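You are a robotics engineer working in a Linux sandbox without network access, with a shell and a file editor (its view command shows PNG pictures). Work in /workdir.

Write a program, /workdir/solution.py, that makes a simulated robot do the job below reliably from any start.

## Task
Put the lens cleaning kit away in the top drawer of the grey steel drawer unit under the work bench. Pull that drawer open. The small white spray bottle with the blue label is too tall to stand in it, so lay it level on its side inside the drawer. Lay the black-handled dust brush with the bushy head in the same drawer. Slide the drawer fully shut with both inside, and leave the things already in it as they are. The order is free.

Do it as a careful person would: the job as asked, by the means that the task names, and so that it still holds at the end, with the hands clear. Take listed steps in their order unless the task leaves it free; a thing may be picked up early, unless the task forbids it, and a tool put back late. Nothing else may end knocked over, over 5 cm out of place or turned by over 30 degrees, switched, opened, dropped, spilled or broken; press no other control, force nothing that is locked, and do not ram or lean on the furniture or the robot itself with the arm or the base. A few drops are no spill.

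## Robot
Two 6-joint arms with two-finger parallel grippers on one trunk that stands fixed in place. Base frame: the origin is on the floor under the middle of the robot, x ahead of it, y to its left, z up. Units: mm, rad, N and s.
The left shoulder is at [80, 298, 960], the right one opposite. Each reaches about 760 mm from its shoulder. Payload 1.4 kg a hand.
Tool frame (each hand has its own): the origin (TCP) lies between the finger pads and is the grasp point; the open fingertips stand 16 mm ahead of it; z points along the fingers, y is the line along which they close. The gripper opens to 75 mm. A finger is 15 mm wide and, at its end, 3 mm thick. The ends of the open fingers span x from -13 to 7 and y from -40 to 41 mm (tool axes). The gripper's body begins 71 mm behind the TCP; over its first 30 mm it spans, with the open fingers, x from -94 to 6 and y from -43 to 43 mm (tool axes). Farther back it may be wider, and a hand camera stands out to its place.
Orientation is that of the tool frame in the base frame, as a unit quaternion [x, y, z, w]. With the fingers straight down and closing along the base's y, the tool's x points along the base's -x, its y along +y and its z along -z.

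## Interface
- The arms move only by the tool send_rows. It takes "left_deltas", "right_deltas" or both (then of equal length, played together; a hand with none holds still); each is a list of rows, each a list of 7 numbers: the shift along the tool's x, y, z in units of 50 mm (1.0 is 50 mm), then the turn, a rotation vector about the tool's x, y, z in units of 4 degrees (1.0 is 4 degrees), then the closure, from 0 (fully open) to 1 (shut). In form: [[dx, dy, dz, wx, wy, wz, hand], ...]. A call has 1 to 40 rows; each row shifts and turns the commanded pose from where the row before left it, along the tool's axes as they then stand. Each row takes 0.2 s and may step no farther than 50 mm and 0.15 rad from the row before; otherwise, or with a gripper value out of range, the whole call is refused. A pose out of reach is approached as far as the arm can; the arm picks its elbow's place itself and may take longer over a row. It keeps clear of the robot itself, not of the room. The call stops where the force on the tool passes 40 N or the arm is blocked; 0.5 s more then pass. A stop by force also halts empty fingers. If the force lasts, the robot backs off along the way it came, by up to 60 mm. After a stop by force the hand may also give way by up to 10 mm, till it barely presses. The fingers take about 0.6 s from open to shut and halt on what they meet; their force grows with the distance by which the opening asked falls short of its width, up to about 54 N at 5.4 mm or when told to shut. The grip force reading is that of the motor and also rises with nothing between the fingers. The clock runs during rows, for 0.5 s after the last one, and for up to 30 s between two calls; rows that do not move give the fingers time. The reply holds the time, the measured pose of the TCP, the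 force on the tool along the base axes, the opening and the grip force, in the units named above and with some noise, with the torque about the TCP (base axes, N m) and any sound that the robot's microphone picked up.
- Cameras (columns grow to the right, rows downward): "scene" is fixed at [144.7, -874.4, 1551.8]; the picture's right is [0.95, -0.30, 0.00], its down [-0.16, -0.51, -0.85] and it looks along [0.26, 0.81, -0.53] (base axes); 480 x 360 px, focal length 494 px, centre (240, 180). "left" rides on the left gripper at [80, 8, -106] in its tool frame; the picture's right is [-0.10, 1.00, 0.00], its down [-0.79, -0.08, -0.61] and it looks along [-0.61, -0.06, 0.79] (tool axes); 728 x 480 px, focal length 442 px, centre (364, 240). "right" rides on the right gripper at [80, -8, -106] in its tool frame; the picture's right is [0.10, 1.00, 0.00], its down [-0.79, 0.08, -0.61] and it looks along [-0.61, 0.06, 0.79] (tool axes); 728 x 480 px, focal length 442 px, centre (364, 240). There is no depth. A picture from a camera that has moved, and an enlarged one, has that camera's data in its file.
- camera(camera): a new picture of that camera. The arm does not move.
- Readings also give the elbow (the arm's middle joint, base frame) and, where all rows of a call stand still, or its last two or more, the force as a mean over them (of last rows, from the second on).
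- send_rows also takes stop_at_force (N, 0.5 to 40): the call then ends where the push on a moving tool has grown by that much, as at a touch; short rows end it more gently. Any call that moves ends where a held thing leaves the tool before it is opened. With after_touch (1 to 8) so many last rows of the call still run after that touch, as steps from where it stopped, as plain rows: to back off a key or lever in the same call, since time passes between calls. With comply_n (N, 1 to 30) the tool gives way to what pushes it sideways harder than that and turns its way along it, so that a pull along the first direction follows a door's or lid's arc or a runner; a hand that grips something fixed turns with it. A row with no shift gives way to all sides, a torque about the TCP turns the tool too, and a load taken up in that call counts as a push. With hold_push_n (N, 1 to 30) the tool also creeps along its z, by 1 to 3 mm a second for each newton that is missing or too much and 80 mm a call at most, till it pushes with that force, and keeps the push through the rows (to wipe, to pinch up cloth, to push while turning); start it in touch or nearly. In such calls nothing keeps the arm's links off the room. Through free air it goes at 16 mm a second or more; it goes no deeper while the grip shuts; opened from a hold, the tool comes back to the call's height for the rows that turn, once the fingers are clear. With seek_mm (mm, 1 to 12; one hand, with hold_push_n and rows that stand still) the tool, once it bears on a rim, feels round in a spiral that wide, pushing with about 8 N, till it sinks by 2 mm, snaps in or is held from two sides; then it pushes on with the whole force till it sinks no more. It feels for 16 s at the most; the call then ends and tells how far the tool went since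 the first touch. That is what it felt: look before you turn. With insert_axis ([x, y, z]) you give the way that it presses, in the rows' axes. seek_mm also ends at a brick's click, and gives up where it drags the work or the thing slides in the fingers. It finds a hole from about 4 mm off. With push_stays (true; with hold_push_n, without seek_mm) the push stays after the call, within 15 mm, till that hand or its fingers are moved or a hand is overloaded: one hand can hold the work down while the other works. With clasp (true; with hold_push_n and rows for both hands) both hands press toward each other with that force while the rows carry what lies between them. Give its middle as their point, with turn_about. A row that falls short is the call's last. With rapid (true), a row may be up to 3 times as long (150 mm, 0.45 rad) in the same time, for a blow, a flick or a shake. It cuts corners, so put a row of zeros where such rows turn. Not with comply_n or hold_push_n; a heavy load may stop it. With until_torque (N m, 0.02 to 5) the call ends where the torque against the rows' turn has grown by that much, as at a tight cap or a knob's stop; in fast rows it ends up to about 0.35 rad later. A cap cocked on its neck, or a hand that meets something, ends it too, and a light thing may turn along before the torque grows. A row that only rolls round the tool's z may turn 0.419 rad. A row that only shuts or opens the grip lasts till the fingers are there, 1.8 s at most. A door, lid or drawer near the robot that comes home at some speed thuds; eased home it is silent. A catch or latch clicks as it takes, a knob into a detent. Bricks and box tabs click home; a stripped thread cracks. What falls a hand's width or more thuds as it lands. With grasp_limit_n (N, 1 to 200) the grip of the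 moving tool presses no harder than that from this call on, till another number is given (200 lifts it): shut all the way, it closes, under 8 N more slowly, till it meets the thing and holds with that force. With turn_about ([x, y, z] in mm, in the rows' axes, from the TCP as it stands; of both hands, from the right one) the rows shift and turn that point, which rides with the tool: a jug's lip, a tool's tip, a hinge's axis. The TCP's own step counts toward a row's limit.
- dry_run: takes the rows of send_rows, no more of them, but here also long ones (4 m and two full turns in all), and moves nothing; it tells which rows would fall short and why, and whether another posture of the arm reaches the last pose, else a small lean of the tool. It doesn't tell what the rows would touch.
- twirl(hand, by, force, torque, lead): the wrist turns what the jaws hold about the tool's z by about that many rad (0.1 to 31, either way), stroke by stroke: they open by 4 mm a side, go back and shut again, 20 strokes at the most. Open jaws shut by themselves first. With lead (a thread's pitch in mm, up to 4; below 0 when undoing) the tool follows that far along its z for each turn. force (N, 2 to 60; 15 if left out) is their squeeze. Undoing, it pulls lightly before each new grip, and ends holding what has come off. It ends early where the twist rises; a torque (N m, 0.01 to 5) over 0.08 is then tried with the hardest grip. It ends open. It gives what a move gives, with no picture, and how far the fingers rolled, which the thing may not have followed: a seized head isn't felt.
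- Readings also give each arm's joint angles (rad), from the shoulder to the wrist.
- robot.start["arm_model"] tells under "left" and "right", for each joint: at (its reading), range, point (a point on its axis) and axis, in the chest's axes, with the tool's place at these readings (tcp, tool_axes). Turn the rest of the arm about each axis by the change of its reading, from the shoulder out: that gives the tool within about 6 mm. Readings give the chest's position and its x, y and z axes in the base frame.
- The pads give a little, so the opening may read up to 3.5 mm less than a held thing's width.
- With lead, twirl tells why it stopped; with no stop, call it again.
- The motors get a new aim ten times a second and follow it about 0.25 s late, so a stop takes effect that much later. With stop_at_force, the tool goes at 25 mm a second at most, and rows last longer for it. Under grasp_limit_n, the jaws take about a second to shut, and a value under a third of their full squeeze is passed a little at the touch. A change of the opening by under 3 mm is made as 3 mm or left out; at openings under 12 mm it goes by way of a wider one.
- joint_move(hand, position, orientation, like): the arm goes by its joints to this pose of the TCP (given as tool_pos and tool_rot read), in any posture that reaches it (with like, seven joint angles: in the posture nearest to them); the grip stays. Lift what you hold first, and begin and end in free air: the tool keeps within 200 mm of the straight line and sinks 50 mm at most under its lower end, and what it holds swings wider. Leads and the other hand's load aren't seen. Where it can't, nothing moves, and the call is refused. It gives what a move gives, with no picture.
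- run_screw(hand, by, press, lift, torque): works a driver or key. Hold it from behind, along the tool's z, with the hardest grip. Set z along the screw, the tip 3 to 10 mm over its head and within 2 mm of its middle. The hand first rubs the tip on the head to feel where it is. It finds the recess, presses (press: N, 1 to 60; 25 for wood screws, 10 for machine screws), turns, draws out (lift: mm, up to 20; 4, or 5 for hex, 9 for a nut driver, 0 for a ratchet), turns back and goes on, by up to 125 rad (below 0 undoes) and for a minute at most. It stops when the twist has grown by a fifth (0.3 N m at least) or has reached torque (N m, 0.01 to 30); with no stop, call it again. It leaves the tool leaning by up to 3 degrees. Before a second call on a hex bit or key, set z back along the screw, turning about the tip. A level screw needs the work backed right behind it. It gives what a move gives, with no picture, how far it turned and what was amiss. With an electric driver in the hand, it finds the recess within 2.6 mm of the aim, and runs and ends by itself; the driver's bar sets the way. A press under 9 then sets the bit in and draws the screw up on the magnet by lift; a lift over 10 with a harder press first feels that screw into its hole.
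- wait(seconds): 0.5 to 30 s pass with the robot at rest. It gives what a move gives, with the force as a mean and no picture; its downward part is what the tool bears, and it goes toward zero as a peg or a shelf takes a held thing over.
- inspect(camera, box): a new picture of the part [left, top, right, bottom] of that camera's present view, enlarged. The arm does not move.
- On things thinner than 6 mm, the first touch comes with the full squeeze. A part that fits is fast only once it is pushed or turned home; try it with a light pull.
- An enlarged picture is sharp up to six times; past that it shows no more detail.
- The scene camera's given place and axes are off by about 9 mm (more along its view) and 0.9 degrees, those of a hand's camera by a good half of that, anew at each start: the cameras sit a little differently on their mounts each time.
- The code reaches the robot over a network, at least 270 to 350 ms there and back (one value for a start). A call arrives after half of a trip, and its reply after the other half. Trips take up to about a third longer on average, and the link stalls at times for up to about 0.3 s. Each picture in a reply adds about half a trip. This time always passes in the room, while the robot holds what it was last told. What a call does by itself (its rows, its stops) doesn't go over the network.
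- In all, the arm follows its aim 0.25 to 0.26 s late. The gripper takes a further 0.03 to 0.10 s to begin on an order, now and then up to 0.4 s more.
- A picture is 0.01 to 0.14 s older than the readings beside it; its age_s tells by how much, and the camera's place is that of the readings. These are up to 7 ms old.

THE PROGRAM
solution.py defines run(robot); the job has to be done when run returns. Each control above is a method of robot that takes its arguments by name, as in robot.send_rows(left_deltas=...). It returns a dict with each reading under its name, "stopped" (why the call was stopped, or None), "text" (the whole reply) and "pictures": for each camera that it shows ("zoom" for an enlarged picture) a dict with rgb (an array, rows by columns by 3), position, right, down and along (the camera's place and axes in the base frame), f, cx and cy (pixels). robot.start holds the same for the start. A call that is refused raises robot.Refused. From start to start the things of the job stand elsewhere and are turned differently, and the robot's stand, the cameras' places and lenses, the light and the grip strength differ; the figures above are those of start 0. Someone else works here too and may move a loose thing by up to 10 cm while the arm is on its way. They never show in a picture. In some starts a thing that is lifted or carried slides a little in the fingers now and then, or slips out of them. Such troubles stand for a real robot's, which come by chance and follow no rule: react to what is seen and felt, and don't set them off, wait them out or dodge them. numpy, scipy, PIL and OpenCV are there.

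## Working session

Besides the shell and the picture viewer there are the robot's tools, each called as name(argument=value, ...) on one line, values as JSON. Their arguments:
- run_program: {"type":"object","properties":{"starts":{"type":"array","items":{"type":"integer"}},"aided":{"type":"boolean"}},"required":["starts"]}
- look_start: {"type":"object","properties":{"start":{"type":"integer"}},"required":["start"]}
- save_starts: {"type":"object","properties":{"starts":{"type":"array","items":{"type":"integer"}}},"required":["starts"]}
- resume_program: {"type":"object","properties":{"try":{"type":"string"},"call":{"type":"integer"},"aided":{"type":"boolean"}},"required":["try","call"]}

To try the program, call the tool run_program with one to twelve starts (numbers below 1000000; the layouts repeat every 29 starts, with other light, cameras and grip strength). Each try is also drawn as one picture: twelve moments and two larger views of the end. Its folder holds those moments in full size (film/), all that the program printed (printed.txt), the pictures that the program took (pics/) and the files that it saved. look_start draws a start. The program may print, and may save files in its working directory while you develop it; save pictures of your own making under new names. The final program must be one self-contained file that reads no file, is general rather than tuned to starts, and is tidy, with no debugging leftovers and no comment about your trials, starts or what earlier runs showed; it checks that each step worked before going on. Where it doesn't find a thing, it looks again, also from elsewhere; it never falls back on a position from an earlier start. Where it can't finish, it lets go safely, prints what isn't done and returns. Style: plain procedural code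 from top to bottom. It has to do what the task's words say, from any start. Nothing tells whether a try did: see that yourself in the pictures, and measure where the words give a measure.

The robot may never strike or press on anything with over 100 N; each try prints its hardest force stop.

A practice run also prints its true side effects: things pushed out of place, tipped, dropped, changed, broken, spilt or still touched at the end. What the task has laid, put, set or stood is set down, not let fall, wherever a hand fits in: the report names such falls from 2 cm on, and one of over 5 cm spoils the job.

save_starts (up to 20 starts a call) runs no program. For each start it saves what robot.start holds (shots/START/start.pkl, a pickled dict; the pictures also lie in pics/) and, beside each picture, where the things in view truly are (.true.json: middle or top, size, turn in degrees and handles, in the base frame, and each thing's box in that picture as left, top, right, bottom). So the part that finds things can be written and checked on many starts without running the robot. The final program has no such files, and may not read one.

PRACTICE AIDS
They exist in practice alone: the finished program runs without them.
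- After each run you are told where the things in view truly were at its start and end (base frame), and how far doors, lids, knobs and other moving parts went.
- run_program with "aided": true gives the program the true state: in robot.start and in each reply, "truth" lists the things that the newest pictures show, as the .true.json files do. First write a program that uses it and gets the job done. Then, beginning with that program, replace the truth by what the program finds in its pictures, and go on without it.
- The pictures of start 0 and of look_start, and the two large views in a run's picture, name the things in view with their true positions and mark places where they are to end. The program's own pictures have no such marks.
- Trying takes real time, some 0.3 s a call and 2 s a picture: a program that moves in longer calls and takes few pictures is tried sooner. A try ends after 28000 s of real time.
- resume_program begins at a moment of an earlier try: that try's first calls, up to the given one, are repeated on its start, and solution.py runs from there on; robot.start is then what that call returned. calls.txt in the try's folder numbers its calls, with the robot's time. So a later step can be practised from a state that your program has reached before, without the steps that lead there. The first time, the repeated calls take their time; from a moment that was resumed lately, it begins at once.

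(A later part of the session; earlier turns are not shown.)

```bash
cd /workdir && wc -l src/*.py && cat build.sh && cat src/f_steps.py
```

```text
  262 src/a_geometry.py
  148 src/b_edges.py
  195 src/c_bench.py
  174 src/c_things.py
  197 src/d_motion.py
  201 src/e_looking.py
  202 src/f_steps.py
  225 src/g_run.py
   76 src/z_dev.py
 1680 total
#!/bin/bash
cd /workdir
if [ "$1" = final ]; then cat src/[a-x]_*.py | grep -vE '^\s+log(_view|_fit)?\(' > solution.py; else cat src/[a-z]_*.py > solution.py; fi
python3 -c "import solution"; wc -l solution.py


# ---------------------------------------------------------------- the drawer

def drawer_holds():
    """Ways to hold the shut drawer, each with the fingers' gap, the width of what they grip, rows of
    tool poses and how awkward these are. The hand can roll along a row without letting go."""
    tilts = np.arange(30, 91, 10) * DEG
    roll, y, yaw, tilt = (values.reshape(-1, len(tilts)) for values in
                          grid((-np.pi / 2, np.pi / 2), (-30, 0, 30), np.arange(-40, 41, 10) * DEG, tilts))
    on_handle = frame(-2, y, HANDLE_HEIGHT, 0, np.pi / 2 - tilt) @ frame(yaw=yaw, roll=roll) @ frame(pitch=np.pi / 2)
    by_handle = 40, 10, on_handle, 10 * abs(yaw) + 0.1 * abs(y) + 15 * abs(tilt - 55 * DEG).clip(0.2) - 3
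    y, heading, tilt = (values[:, None] for values in
                        grid(np.arange(-120, 121, 40), (-np.pi / 2, np.pi / 2), np.arange(-30, 31, 15) * DEG))
    on_front = aimed((FRONT + DRAWER_INSIDE) / 2, y, DRAWER_RIM - 8, heading, tilt)
    return by_handle, (60, DRAWER_INSIDE - FRONT, on_front, 0.04 * abs(y) + 8 * abs(tilt))


def drawer_ways(w, hand, hold, openings):
    """For each of the openings in turn, the roomiest way up to it with that hold, and its room."""
    gap, _, grips, awkward = hold
    things = [one for name in SPHERES for one in thing_blocks(w, name) if one[2] > DRAWER_RIM]
    tables, ways = [], []
    for opening in openings:
        poses, blocks = frame(-opening) @ grips, furniture() + drawer_blocks(opening) + things
        front = box_points((-opening, FRONT - opening), (-HALF_WIDTH, HALF_WIDTH), (DRAWER_FLOOR, DRAWER_RIM))
        most = min(25, distance(front, trunk_blocks(w["base"])).min() - 10)
        held = np.minimum(room_at(w, hand, poses, blocks, gap, tips=20), most) - awkward
        off = np.minimum(room_at(w, hand, poses @ frame(z=-BACK_OFF), blocks, gap), most) - awkward
        tables.append(np.minimum(held, maximum_filter1d(tables[-1], 3) if tables else off))
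        ending = np.minimum(tables[-1], off)
        row, column = np.unravel_index(ending.argmax(), ending.shape)
        chosen = [column]
        for table in tables[-2::-1]:
            near = np.clip(chosen[0] + np.array([0, -1, 1]), 0, grips.shape[1] - 1)
            chosen.insert(0, near[np.minimum(table[row, near], ending.max()).argmax()])
        ways.append((ending.max(), frame(-openings[:len(chosen)]) @ grips[row, chosen]))
    return ways


def plan_stroke(w, goal):
    """The hand, hold and way that bring the drawer nearest to that opening."""
    openings = np.linspace(w["opening"], goal, int(abs(goal - w["opening"]) / 20) + 2)
    plans = [(len(way) + min(room, 14) + (len(way) == len(openings)) * 3 + room / 10, hand, hold, way)
             for hold in drawer_holds() for hand in HANDS
             for room, way in drawer_ways(w, hand, hold, openings)[1:] if room > 6]
    if not plans:
        raise Trouble("no hand can move the drawer any farther")
    return max(plans, key=lambda plan: plan[0])[1:]


def note_opening(w, opening):
    """The drawer now stands out that far, and what lies in it has gone along."""
    for name, pose in w["things"].items():
        if pose[2, 3] < DRAWER_RIM:
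            w["things"][name] = frame(w["opening"] - opening) @ pose
    w["opening"] = opening


def measure_opening(w, felt):
    far_out = w["opening"] >= 100
    opening = opening_by_front(w, felt) if far_out else opening_by_label(w)
    if opening is None:
        opening = opening_by_label(w) if far_out else opening_by_front(w, felt)
    if opening is not None:
        note_opening(w, opening)


def stroke(w, goal, press):
    """Take hold of the drawer, move it toward that opening, and let go. At its stop, press on by `press` mm."""
    hand, (gap, width, _, _), way = plan_stroke(w, goal)
    log(w, "stroke", hand, width, way[0][:3, 3], way[-1][:3, 3])
    park(w, OTHER[hand])
    w["gap"][hand] = gap
    travel(w, hand, way[0] @ frame(z=-BACK_OFF))
    try:
        slide(w, hand, way[0] @ frame(z=-BACK_OFF), within=5)
        slide(w, hand, way[0], 10, within=4)
        if abs(set_gap(w, hand, 0, grasp_limit_n=200) - width) > 7:
            raise Trouble("the fingers missed the drawer")
        start = tool_pose(w, hand)
        log(w, "gripped", hand, start[:3, 3] - way[0][:3, 3])
        way = frame(*(start[:3, 3] - way[0][:3, 3])) @ way
        path = np.concatenate([line(a, b, 12, 0.07) for a, b in zip(way, way[1:])])
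        left = w["opening"] - (path[:, 0, 3] - start[0, 3])
        stopped = (left > 25).any() and play(w, hand, path[left > 25])
        log(w, "moved", hand, tool_pose(w, hand)[:3, 3] - path[-1][:3, 3])
        if not stopped and left[-1] < 25:
            creep(w, hand, (2, 0, 0), 80, press)
        elif not stopped:
            play(w, hand, line(tool_pose(w, hand), frame(path[-1, 0, 3] - tool_pose(w, hand)[0, 3]) @ tool_pose(w, hand), 8))
        pushed = tool_pose(w, hand)[0, 3] - start[0, 3]
        note_opening(w, max(w["opening"] - pushed + np.clip(pushed, -SLACK, SLACK), 0))
        if abs(w["now"][hand + "_grip_width"] - width) > 7:
            raise Trouble("the fingers lost the drawer")
    finally:
        ease(w, hand)
        log(w, "eased", hand, w["opening"])
        set_gap(w, hand, gap)
        draw_back(w, hand, tool_pose(w, hand) @ frame(z=-BACK_OFF))


def move_drawer(w, goal, within):
    """Move the drawer to within so many mm of that opening, stroke by stroke, looking at it after each."""
    press = 6
    for _ in range(7):
        try:
            stroke(w, goal, press)
            felt = True
        except Trouble as trouble:
            print(f"Moving the drawer: {trouble}.")
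            felt = False
        press += 10 * (w["opening"] < 25)
        measure_opening(w, felt)
        if abs(w["opening"] - goal) < within:
            return


# ---------------------------------------------------------------- putting a thing away

def load_of(name, grip):
    """The spheres over a thing in the tool's frame, when the tool has that pose on it."""
    spheres = np.array(SPHERES[name], float)
    return list(np.c_[apply(inv(grip), spheres[:, :3]), spheres[:, 3]])


def tips_height(tools, gap):
    """How high the lowest corner of the fingers is."""
    return apply(tools, np.c_[np.stack(grid((-11, 7), (-gap / 2 - 3, gap / 2 + 3)), 1), [16] * 4])[..., 2].min(-1)


def surface_under(pose):
    return BENCH_TOP if pose[2, 3] > BENCH_TOP else DRAWER_FLOOR


def floor_room(w, name, poses):
    """How far a thing in these poses is from the drawer's walls and from what was in the drawer before."""
    spheres = np.array(SPHERES[name])
    cells = (apply(poses, spheres[:, :3])[..., :2] - (DRAWER_INSIDE - w["opening"], -DRAWER_SIDE)) / CELL
    return (sample(w["floor"], cells[..., ::-1]) - spheres[:, 3]).min(-1)


def best_berth(w, hand, name, grip):
    """The roomiest pose for the thing in the drawer, when it is held with that grip."""
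    x, y, yaw, roll = grid(np.arange(DRAWER_INSIDE + 45 - w["opening"], -40, 20), np.arange(-170, 171, 20),
                           np.arange(0, 360, 22.5) * DEG, (0, -0.2, 0.2))
    berths = frame(x, y, DRAWER_FLOOR + LYING_HEIGHT[name], yaw, 0, roll)
    blocks, gap, load = room_blocks(w, name), DIAMETER[name] + 16, load_of(name, grip)
    walls = [one for one in blocks if one[2] + one[5] + one[8] > DRAWER_FLOOR]
    score = np.minimum(floor_room(w, name, berths) - 5, 35)
    for lift, among in ((0, walls), (ABOVE_BERTH, blocks), (ABOVE_BERTH / 2, blocks), (15, walls)):
        good = score > max(score.max() - 40, -10)
        room = room_at(w, hand, frame(z=lift) @ berths[good] @ grip, among, gap, load)
        score[good], score[~good] = np.minimum(score[good], room), -99
    score -= 25 * abs(roll) + 4 * abs(np.sin(yaw)) + 3 * abs(np.sin(2 * yaw))
    return score.max(), berths[score.argmax()]


def best_take(w, hand, name, grip):
    """The roomiest tool pose that takes the thing with that grip.

    A thing that lies far off is taken with the hand leaning over it, and turned from its line; the fingers turn it in.
    """
    pose = w["things"][name]
    if stands(pose):
        roll = np.arange(-180, 180, 5) * DEG
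        tools, awkward = pose @ frame(roll=roll) @ grip, 0
    else:
        roll, yaw = grid(np.arange(-49, 50, 7) * DEG, np.arange(-44, 45, 11) * DEG * (name == BRUSH))
        tools = pose @ frame(yaw=yaw, roll=roll) @ grip
        tools[:, 2, 3] += surface_under(pose) - tips_height(tools, DIAMETER[name])
        awkward = 12 * abs(roll) + 60 * np.maximum(abs(roll) - 22 * DEG, 0) + 25 * abs(yaw)
    blocks, gap, load = room_blocks(w, name), OPEN_GAP[name], load_of(name, grip)
    score = np.minimum.reduce([room_at(w, hand, frame(z=0 if stands(pose) else 14) @ tools, blocks, gap, load, 25),
                               room_at(w, hand, before_taking(pose, tools), blocks),
                               room_at(w, hand, frame(z=LIFT) @ tools, blocks, gap)])
    score = np.where(score > 0, np.minimum(score, 30), -np.inf) - awkward - norm(joints_for(w, hand, tools) - joints_now(w, hand), axis=1)
    return score.max(), tools[score.argmax()]


def before_taking(pose, tools):
    """Where the tool waits before it takes a thing in that pose."""
    return tools @ frame(z=-ABOVE_THING) if stands(pose) else frame(z=35) @ tools @ frame(z=35 - ABOVE_THING)


def plan_transfer(w, name):
    """The hand and the grip with which the thing is best both taken and laid down, or else just reached."""
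    standing = stands(w["things"][name])
    tilts = np.array((0, 6, 12, 20, 25, 32, 40, 48) if standing else (0, 12, 24, 36, 45)) * DEG
    places = (0, 14, 50) if standing else (0, 15, -45) if name == BOTTLE else (0, 15, 36, -45, -74)
    plans = []
    for along, heading, tilt in zip(*grid(places, (0, np.pi), np.union1d(tilts, -tilts))):
        grip = aimed(along, 0, 0, heading, tilt) @ frame(z=0 if name == BOTTLE and along < FIRM_REACH else -6)
        awkward = 10 * abs(tilt) + abs(along) / (4 if standing else 2) + 30 * (abs(along) > FIRM_REACH)
        plans += [(best_take(w, hand, name, grip)[0], awkward, hand, grip) for hand in HANDS]
    best = (-200, None, None)
    for room, awkward, hand, grip in sorted(plans, key=lambda plan: plan[1] - plan[0]):
        if room - awkward > best[0] + 1:
            if abs(grip[0, 3]) < FIRM_REACH:
                room = min(room, best_berth(w, hand, name, grip)[0] + 8)
            best = max(best, (room - awkward, hand, grip), key=lambda plan: plan[0])
    return best
```

```bash
cd /workdir && cat src/g_run.py src/d_motion.py src/z_dev.py
```

```text
def close_in(w, name):
    """Bring an open hand just before the thing, and see from there that it still is in its place.

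    Tells the hand, its pose for taking the thing, and the grip.
    """
    doubted, used = False, []
    for _ in range(7):
        pose = w["things"][name]
        hand, grip = plan_transfer(w, name)[1:]
        if hand is None:
            raise Trouble(f"no hand can reach the {name}")
        park(w, OTHER[hand])
        examine(w, [hand], name, pose, used)
        if not alike(pose, w["things"].get(name), 20):
            doubted = False
            locate(w, pose[:3, 3])
            continue
        pose = w["things"][name]
        room, tool = best_take(w, hand, name, grip)
        log(w, "plan", hand, name, room, "along", grip[0, 3], "tilt", np.arcsin(grip[0, 2]) / DEG, "lean", np.arcsin(tool[2, 1]) / DEG, "off", np.arcsin(tool[:3, 1] @ pose[:3, 0]) / DEG)
        if room == -np.inf:
            continue
        travel(w, hand, before_taking(pose, tool))
        slide(w, hand, before_taking(pose, tool))
        seen = still_there(w, look(w, hand), name, pose)
        log(w, "closed in", hand, None if seen is None else (seen - pose)[:3, 3] @ tool[:3, :3])
        if seen is not None:
            halfway = frame(*(seen - pose)[:2, 3] / 2)
            w["things"][name] = halfway @ pose
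            return hand, halfway @ tool, grip
        if doubted:
            return hand, tool, grip
        doubted = True
    raise Trouble(f"the {name} doesn't stay in its place")


def check_hold(w, hand, name, grip):
    """Make sure that the fingers are as far apart as the thing is thick near that grip."""
    widths = 2 * np.interp(grip[0, 3] + np.arange(-22, 23), *np.array(OUTLINES[name])[:, :2].T)
    if not max(widths.min() - 6, 3) < w["now"][hand + "_grip_width"] < widths.max() + 4:
        raise Trouble(f"the {name} isn't between the fingers")


def touch_down(w, hand, tool):
    """Lower the tool from above to about that pose, till it or its load rests. Tells how far above the pose that is.

    An early halt may be the joints' friction, so it is tested by pressing on a little.
    """
    slide(w, hand, frame(z=35) @ tool)
    slide(w, hand, frame(z=9) @ tool, 9)
    for plausible in (4, 9, np.inf):
        creep(w, hand, (0, 0, -3), tool_pose(w, hand)[2, 3] - tool[2, 3] + 14, 8 if plausible == 4 else 5)
        height = tool_pose(w, hand)[2, 3] - tool[2, 3]
        if height < plausible:
            return height


def grasp(w, hand, name, tool, grip, squeeze):
    """From just before the thing, go on to that pose and shut the fingers on it."""
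    pose, gap = w["things"][name], OPEN_GAP[name]
    w["gap"][hand] = gap
    w["disturbed"].add(name)
    if stands(pose):
        slide(w, hand, tool, 11, within=4)
    else:
        height = touch_down(w, hand, frame(z=surface_under(pose) - tips_height(tool, gap)) @ tool)
        log(w, "touched", hand, height)
        if height > 10:
            raise Trouble(f"the fingers didn't get down beside the {name}")
        here, gaps = tool_pose(w, hand), np.linspace(gap, DIAMETER[name] + 4, 7)[1:]
        play(w, hand, [frame(z=tips_height(here, gap) - tips_height(here, one)) @ here for one in gaps], gaps,
             grasp_limit_n=squeeze)
    set_gap(w, hand, 0, grasp_limit_n=squeeze)
    log(w, "gripped", hand, tool_pose(w, hand)[:3, 3] - tool[:3, 3])
    check_hold(w, hand, name, grip)
    ease(w, hand)


def way_nearer(w, hand, name):
    """A shift that brings a thing on the bench toward the shoulder, and keeps it off the bench's edges."""
    points = points_along(name, w["things"][name])[:, :2]
    way = 100 * unit(shoulder(w, hand)[:2, 3] - points.mean(0))
    return np.maximum(way, np.minimum((BENCH_EDGE + 35, BENCH_END + 35) - points.min(0), 0))


def take(w, name):
    """Take the thing and lift it. Tells with which hand and grip.

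    What is too far off for a firm grip is first drawn nearer over the bench.
    """
    for draws_left in (2, 1, 0):
        hand, tool, grip = close_in(w, name)
        pose, way = w["things"][name], way_nearer(w, hand, name)
        firm = abs(tool[2, 1]) < np.sin(FIRM_LEAN) and abs(grip[0, 3]) < FIRM_REACH
        if firm or not draws_left or norm(way) < 25 or surface_under(pose) != BENCH_TOP:
            break
        grasp(w, hand, name, tool, grip, SQUEEZE if stands(pose) else LIGHT_SQUEEZE)
        nearer = frame(*way) @ tool_pose(w, hand)
        slide(w, hand, frame(z=LIFT if stands(pose) else 2) @ nearer, 10, within=15)
        log(w, "drawn", hand, way)
        if stands(pose):
            touch_down(w, hand, nearer)
        else:
            creep(w, hand, (0, 0, -3), 15, 6)
        w["things"][name] = frame(*way) @ pose
        release(w, hand, name, ABOVE_THING)
    grasp(w, hand, name, tool, grip, SQUEEZE)
    grip = frame((inv(pose) @ tool_pose(w, hand))[0, 3] - (inv(pose) @ tool)[0, 3]) @ grip
    w["held"][hand] = name, grip, tool_pose(w, hand)
    draw_back(w, hand, frame(z=LIFT) @ tool_pose(w, hand))
    check_hold(w, hand, name, grip)
    return hand, grip


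def lay_down(w, hand, name, grip):
    """Carry the thing into the drawer, lower it till it lies on the floor, let go, and look at it."""
    room, berth = best_berth(w, hand, name, grip)
    log(w, "berth", hand, room, berth[:3, 3], np.arctan2(berth[1, 0], berth[0, 0]) / DEG)
    if room < -5:
        raise Trouble(f"there is no room for the {name} in the drawer")
    tool = berth @ grip
    tool[2, 3] += max(DRAWER_FLOOR - tips_height(tool, DIAMETER[name]), 0)
    travel(w, hand, frame(z=ABOVE_BERTH) @ tool, name, load_of(name, grip))
    check_hold(w, hand, name, grip)
    slide(w, hand, frame(z=ABOVE_BERTH) @ tool)
    height = touch_down(w, hand, tool)
    log(w, "touched", hand, height)
    check_hold(w, hand, name, grip)
    if height > 22:
        raise Trouble(f"the {name} didn't get down to the drawer's floor")
    w["things"][name] = berth
    release(w, hand, name, ABOVE_BERTH)
    examine(w, HANDS, name, berth, [])


def release(w, hand, name, lift):
    """Open the fingers a little, rise straight up, and open them wide."""
    ease(w, hand)
    set_gap(w, hand, DIAMETER[name] + 16)
    w["held"].pop(hand, None)
    draw_back(w, hand, frame(z=lift) @ tool_pose(w, hand))
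    set_gap(w, hand, 75)


def set_back(w, hand):
    """Lower what a hand holds, however it hangs in the fingers, till it rests where it was taken."""
    name, grip, taken_at = w["held"][hand]
    if norm((tool_pose(w, hand) - taken_at)[:2, 3]) > 30:
        if tool_pose(w, hand)[2, 3] < DRAWER_RIM:
            draw_back(w, hand, frame(z=DRAWER_RIM + 30 - tool_pose(w, hand)[2, 3]) @ tool_pose(w, hand))
        above = frame(z=np.array((90, 60, LIFT))) @ taken_at
        room = room_at(w, hand, above, room_blocks(w, name))
        travel(w, hand, above[np.minimum(room, 5).argmax()], name, load_of(name, grip))
    for _ in range(2):
        creep(w, hand, (0, 0, -4), tool_pose(w, hand)[2, 3] - taken_at[2, 3] + 10, 7)


def free_hands(w):
    """After trouble: set back what a hand still holds, and draw open hands away from what they are near."""
    for hand in HANDS:
        if hand in w["held"] and set_gap(w, hand, 0) > 3:
            set_back(w, hand)
        w["held"].pop(hand, None)
        if w["gap"][hand] < 75 or room_at(w, hand, tool_pose(w, hand)[None], room_blocks(w))[0] < 10:
            ease(w, hand)
            set_gap(w, hand, 75)
            ways = [tool_pose(w, hand) @ frame(z=-60), frame(z=60) @ tool_pose(w, hand), tool_pose(w, hand)]
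            room = room_at(w, hand, np.array(ways), furniture() + drawer_blocks(w["opening"]))
            draw_back(w, hand, ways[np.minimum(room, 15).argmax()])


def lies_in_drawer(w, name):
    pose = w["things"].get(name)
    return pose is not None and pose[2, 3] < DRAWER_RIM and not stands(pose)


def put_away(w, name):
    """Carry the thing into the drawer; after trouble, find it anew and try again."""
    near = None
    for tries_left in range(7, -1, -1):
        try:
            free_hands(w)
            locate(w, near)
            level = name == BRUSH or floor_room(w, name, w["things"][name]) > -12
            if lies_in_drawer(w, name) and level:
                return
            if tries_left:
                hand, grip = take(w, name)
                lay_down(w, hand, name, grip)
        except Trouble as trouble:
            print(f"Putting the {name} away: {trouble}.")
            log(w, "TROUBLE", "left", trouble)
            w["things"].pop(name, None)
        near = min((tool_pose(w, hand)[:3, 3] for hand in HANDS), key=lambda point: norm(point - (0, 0, 700)))
    if not lies_in_drawer(w, name):
        raise Trouble(f"the {name} doesn't get into the drawer")
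    print(f"The {name} lies close against something in the drawer, and may not be level.")


def run(robot):
    w = new_world(robot)
    try:
        find_stand(w)
        log(w, "found", "left")
        calibrate(w)
        move_drawer(w, WIDE_OPEN, 50)
        if w["opening"] < 220:
            raise Trouble("the drawer doesn't open")
        map_floor(w)
        put_away(w, BOTTLE)
        put_away(w, BRUSH)
        move_drawer(w, 0, SHUT)
        if w["opening"] >= SHUT:
            raise Trouble("the drawer doesn't shut")
    except (Trouble, Lost, robot.Refused) as trouble:
        undone = [f"laying the {name} in the drawer" for name in SPHERES if not lies_in_drawer(w, name)]
        print(f"Giving up: {trouble}. Not done: {', '.join(undone + ['shutting the drawer on both things'])}.")
    try:
        free_hands(w)
        for hand in HANDS:
            park(w, hand)
    except (Trouble, robot.Refused) as trouble:
        print(f"The arms stay where they are: {trouble}.")


# ---------------------------------------------------------------- moving

def ball_blocks(centres, radii):
    return [np.r_[centre, 0, 0, 0, 1, 0, radius] for centre, radius in zip(centres, radii)]


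def thing_blocks(w, name):
    """A thing where it was seen; while that is unknown, all the space that it may take up."""
    if name not in w["things"]:
        return [block((BENCH_EDGE, 340), (BENCH_END, 380), (BENCH_TOP, 885 if name == BOTTLE else 790))]
    spheres = np.array(SPHERES[name])
    return ball_blocks(apply(w["things"][name], spheres[:, :3]), spheres[:, 3])


def room_blocks(w, without=None):
    """The furniture, the drawer and the loose things, but for the one named."""
    things = [one for name in SPHERES if name != without for one in thing_blocks(w, name)]
    return furniture() + drawer_blocks(w["opening"]) + [handle_block(w["opening"])] + things


def arm_blocks(w, hand):
    centres, radii = arm_spheres(w, hand, joints_now(w, hand), 75)
    count = len(UPPER_ARM + FOREARM + WRIST)
    gripper = apply(tool_pose(w, hand), [(-45, 0, -90), (-10, 0, -25), (70, 0, -122)])
    return ball_blocks(centres[:count], radii[:count]) + ball_blocks(gripper, (75, 55, 45))


def room_at(w, hand, poses, blocks, gap=75, load=(), tips=0):
    return leeway(w, hand, joints_for(w, hand, poses), blocks, gap, load, tips)


def play(w, hand, poses, gaps=None, **options):
    """Run the tool through the poses. Tells why it was stopped, if it was.

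    The rows count from where the tool is, not from where it was sent, which makes up for the joints' give.
    """
    start, path = tool_as_read(w, hand), links(AS_READ, hand, joints_for(w, hand, np.array(poses)))[3]
    path = np.concatenate([[start], line(start, path[0], 45, 0.14), path[1:]])
    steps = inv(path[:-1]) @ path[1:]
    turns = Rotation.from_matrix(steps[:, :3, :3]).as_rotvec()
    closure = 1 - np.resize(w["gap"][hand] if gaps is None else gaps, len(steps)) / 75
    rows = np.c_[steps[:, :3, 3] / 50, turns / (4 * DEG), closure]
    for first in range(0, len(rows), 40):
        w["now"] = w["robot"].send_rows(**{hand + "_deltas": rows[first:first + 40].tolist()}, **options)
        if w["now"]["stopped"]:
            break
    return w["now"]["stopped"]


def move(w, hand, poses):
    stopped = play(w, hand, poses)
    if stopped:
        raise Trouble(f"the {hand} arm was stopped ({stopped.split(';')[0]})")


def set_gap(w, hand, gap, **options):
    """Open or shut the fingers. Tells how far apart they end."""
    w["gap"][hand] = gap
    play(w, hand, [tool_pose(w, hand)] * 3, **options)
    return w["now"][hand + "_grip_width"]


def ease(w, hand):
    """Send the tool to where it is, so that it presses on nothing."""
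    now = w["now"]
    try:
        w["now"] = w["robot"].joint_move(hand=hand, position=list(now[hand + "_tool_pos"]),
                                         orientation=list(now[hand + "_tool_rot"]), like=list(now[hand + "_joint angles"]))
    except w["robot"].Refused as refusal:
        print(f"The {hand} arm can't be eased: {refusal}")


def slide(w, hand, goal, leg=15, within=8):
    """Go straight to the goal in short legs, then make up for the joints' give till the tool is that near to it."""
    lag = np.zeros(3)
    legs = list(line(tool_pose(w, hand), goal, leg, 0.12))
    for count, pose in enumerate(legs + [goal] * 3, 1):
        move(w, hand, line(tool_pose(w, hand), pose, 10))
        miss = pose[:3, 3] - tool_pose(w, hand)[:3, 3]
        lag += miss
        if norm(lag) > 55:
            log(w, "BLOCKED", hand, lag)
            ease(w, hand)
            raise Trouble(f"the {hand} hand is held back")
        if count >= len(legs) and norm(miss) < within:
            return


def draw_back(w, hand, goal):
    """Go straight to the goal, away from things, as far as the arm can."""
    start = tool_pose(w, hand)
    for pose in line(start, goal, 25, 1):
        play(w, hand, line(tool_pose(w, hand), pose, 10))
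    if norm(tool_pose(w, hand)[:3, 3] - goal[:3, 3]) > 10:
        play(w, hand, line(tool_pose(w, hand), goal, 10))


def creep(w, hand, step, most, give):
    """Go on in these small steps till the tool falls behind by `give`, as it does against something firm.

    Tells whether it did so before it had gone `most`.
    """
    start, length, least = tool_pose(w, hand)[:3, 3], norm(step), 0
    for count in range(1, int((most + 2 * give) / length) + 4):
        if play(w, hand, line(tool_pose(w, hand), frame(*step) @ tool_pose(w, hand), 1.6)):
            return True
        gone = (tool_pose(w, hand)[:3, 3] - start) @ step / length
        least = min(least, count * length - gone)
        log(w, "  creep", hand, gone, count * length - gone)
        if count * length - gone - least > give:
            return True
        if gone > most:
            break
    return False


def bend_way(w, hand, start, goal, blocks, load):
    """Joint angles on a way between two postures that keeps clear of the blocks, or None.

    The way is a straight line plus three sine waves for each joint. A load is kept low, and
    over the bench or the drawer.
    """
    gap = max(w["gap"][hand], w["now"][hand + "_grip_width"])
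    ends = leeway(w, hand, np.array([start, goal]), blocks, gap, load)
    underneath = [block((20, 300), (-300, 500), (0, 810)), block((110 - w["opening"], 300), (-150, 150), (0, 810))]

    def ways(waves, count):
        share = np.linspace(0, 1, count)[:, None]
        return start + share * (goal - start) + np.sin(np.pi * share * (1, 2, 3)) @ waves

    def shortfall(q):
        tool = links(w, hand, q)[3][..., :3, 3]
        wanted = np.minimum(ends[0] + 0.3 * norm(tool - tool[..., :1, :], axis=-1),
                            ends[1] + 0.3 * norm(tool - tool[..., -1:, :], axis=-1))
        return np.maximum(np.minimum(wanted, 38) - leeway(w, hand, q, blocks, gap, load), 0), tool

    best, spread = np.zeros((3, 6)), np.outer((0.5, 0.25, 0.12), np.ones(6))
    for attempt in range(22):
        if shortfall(ways(best, 90))[0].max() < (5 if attempt < 10 else 15) and (attempt > 3 or not len(load)):
            return ways(best, 300)
        if attempt == 14:
            spread = np.outer((0.9, 0.5, 0.25), np.ones(6))
        waves = best + spread * w["rng"].normal(size=(200, 3, 6)) * (np.arange(200) > 0)[:, None, None]
        q = ways(waves, 24 if attempt < 8 else 45)
        short, tool = shortfall(q)
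        toll = 4 + 0.1 * np.maximum(distance(tool[:, 1:], underneath), 0) if len(load) else 3
        cost = short.max(1) + 2 * short.mean(1) + (toll * norm(np.diff(q, axis=1), axis=-1)).sum(1)
        elite = waves[np.argsort(cost)[:16]]
        best, spread = elite[0], 0.3 * spread + 0.7 * np.sqrt(((elite - elite[0]) ** 2).mean(0)) + 0.01
    return None


def find_way(w, hand, goal, blocks, load):
    """Joint angles on a clear way to the goal's posture, if need be by way of a roomy posture."""
    start = joints_now(w, hand)
    stops = [start, goal]
    for _ in range(5):
        legs = [bend_way(w, hand, a, b, blocks, load) for a, b in zip(stops, stops[1:])]
        if all(leg is not None for leg in legs):
            return np.concatenate(legs)
        log(w, "  detour", hand)
        vias = (start + goal) / 2 + 0.7 * w["rng"].normal(size=(3000, 6))
        vias = vias[np.argsort(-np.minimum(leeway(w, hand, vias, blocks, 75, load), 50), kind="stable")[:300]]
        q = np.concatenate([np.linspace(end, vias, 16, axis=1) for end in (start, goal)], 1)
        stops = [start, vias[np.minimum(leeway(w, hand, q, blocks, 75, load), 35).sum(1).argmax()], goal]
    raise Trouble(f"the {hand} arm has no clear way")


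def travel(w, hand, goal, without=None, load=()):
    """Bring the tool to the goal through free air, starting and ending gently."""
    ease(w, hand)
    q = find_way(w, hand, joints_for(w, hand, goal), room_blocks(w, without) + arm_blocks(w, OTHER[hand]), load)
    poses = links(w, hand, q)[3]
    shifts = norm(np.diff(poses[:, :3, 3], axis=0), axis=1)
    turns = Rotation.from_matrix((inv(poses[:-1]) @ poses[1:])[:, :3, :3]).magnitude()
    rows = np.r_[0, np.cumsum(np.max([shifts / 36, turns / 0.11, abs(np.diff(q, axis=0)).max(1) / 0.14], 0) + 1e-6)]
    count = int(rows[-1] * (1.5 if len(load) else 1)) + 4
    pace = np.cumsum(np.minimum(np.minimum(np.arange(count) + 1, np.arange(count, 0, -1)), 3))
    q = np.stack([np.interp(rows[-1] * pace / pace[-1], rows, joint) for joint in q.T], 1)
    move(w, hand, links(w, hand, q)[3])


def park(w, hand):
    """Put an arm where it is out of the other's way and clear of everything."""
    if w["parked"].get(hand) is not None and norm(tool_pose(w, hand)[:3, 3] - w["parked"][hand]) < 40:
        return
    swing, lean, elbow, pitch = grid(np.arange(-2.2, 2.3, 0.2), (-0.7, -0.3, 0.1), (1.3, 1.8), (0.6, 1.2))
    q = np.stack([swing, lean, elbow, pitch, 0 * swing, 0 * swing], 1)
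    centres, radii = arm_spheres(w, hand, q, 75)
    work = [block((-330, 280), (-260, 260), (500, 1000))] + ball_blocks([shoulder(w, OTHER[hand])[:3, 3]], [200])
    room = leeway(w, hand, q, room_blocks(w) + arm_blocks(w, OTHER[hand]))
    score = (4 * np.minimum(room, 50) + np.minimum((distance(centres[:, 3:], work) - radii[3:]).min(1), 300)
             - 15 * norm(q - joints_now(w, hand), axis=1))
    travel(w, hand, links(w, hand, q[score.argmax()])[3])
    w["parked"][hand] = tool_pose(w, hand)[:3, 3]


import pickle, re, traceback
np.set_printoptions(precision=1, suppress=True, linewidth=200)
KEPT = []
LOGFILE = None


def note(*words):
    print(*words, file=LOGFILE)


def log(w, tag, hand, *more):
    r = w["now"]
    force = w["base"][:3, :3] @ r[hand + "_wrist_force"]
    extra = [l for l in r.get("text", "").split("\n") if re.search("sound|heard|stopped|short|click|thud|left the", l)]
    note(f"{r['time_s']:.0f}s", tag, hand, *[round(float(m), 1) if isinstance(m, float) else m for m in more],
          "F", force, "w", r[hand + "_grip_width"], *extra)
    LOGFILE.flush()
    if tag == "found":
        for t in w["robot"].start.get("truth", []):
            if t["name"] == "top drawer":
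                h = apply(w["base"], [t["handles"][0], t["centre"]])
                note("    stand error", h[0, :2], round(np.degrees(np.arctan2(*(h[1] - h[0])[1::-1])), 1), "error",
                      *[np.r_[w["error"][n][:6] / DEG, w["error"][n][6:9]] for n in HANDS])


def log_view(w, view, reply):
    view["truth"] = reply.get("truth", [])
    keep = {k: w[k] for k in ("base", "error", "mount", "drawn_mount", "opening")}
    keep["disturbed"] = set(w["disturbed"])
    picture = dict(reply["pictures"][view["name"]])
    picture["rgb"] = cv2.imencode(".png", picture["rgb"])[1]
    KEPT.append(dict(keep, name=view["name"], picture=picture, truth=view["truth"], things=dict(w["things"]), held=dict(w["held"]), caller=[f.name for f in traceback.extract_stack()[-5:-2]],
                     now={k: v for k, v in w["now"].items() if k != "pictures"}))
    note("      view", len(KEPT) - 1, view["name"], *[f'{t["name"][:6]} {apply(w["base"], [t["centre"]])[0]} {t.get("now", t.get("tilt"))}'
         for t in view["truth"] if t["name"] in ("lens cleaner spray", "dust brush", "top drawer") and "centre" in t])


def log_fit(w, name, pose, clear, share):
    note("      fit", name, pose[:3, 3], "stands" if stands(pose) else "lies", round(clear, 2), round(share, 2))


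plain_run, plain_world, WORLD, CALLS = run, new_world, [], []


def new_world(robot):
    WORLD.append(plain_world(robot))
    return WORLD[-1]


class Spy:
    def __init__(self, robot):
        self.robot = robot

    def __getattr__(self, name):
        return getattr(self.robot, name)

    def send_rows(self, **arguments):
        reply = self.robot.send_rows(**arguments)
        CALLS.append((arguments, {k: v for k, v in reply.items() if k != "pictures"}))
        return reply


def run(robot):
    global LOGFILE
    LOGFILE = open("log.txt", "w")
    CALLS.append(({}, {k: v for k, v in robot.start.items() if k != "pictures"}))
    try:
        plain_run(Spy(robot))
    except Exception:
        traceback.print_exc(file=__import__("sys").stdout)
    pickle.dump(KEPT, open("views.pkl", "wb"))
    pickle.dump(CALLS, open("calls.pkl", "wb"))
    pickle.dump({k: v for k, v in WORLD[-1].items() if k not in ("robot", "views", "lens")}, open("world.pkl", "wb"))
    LOGFILE.close()
```

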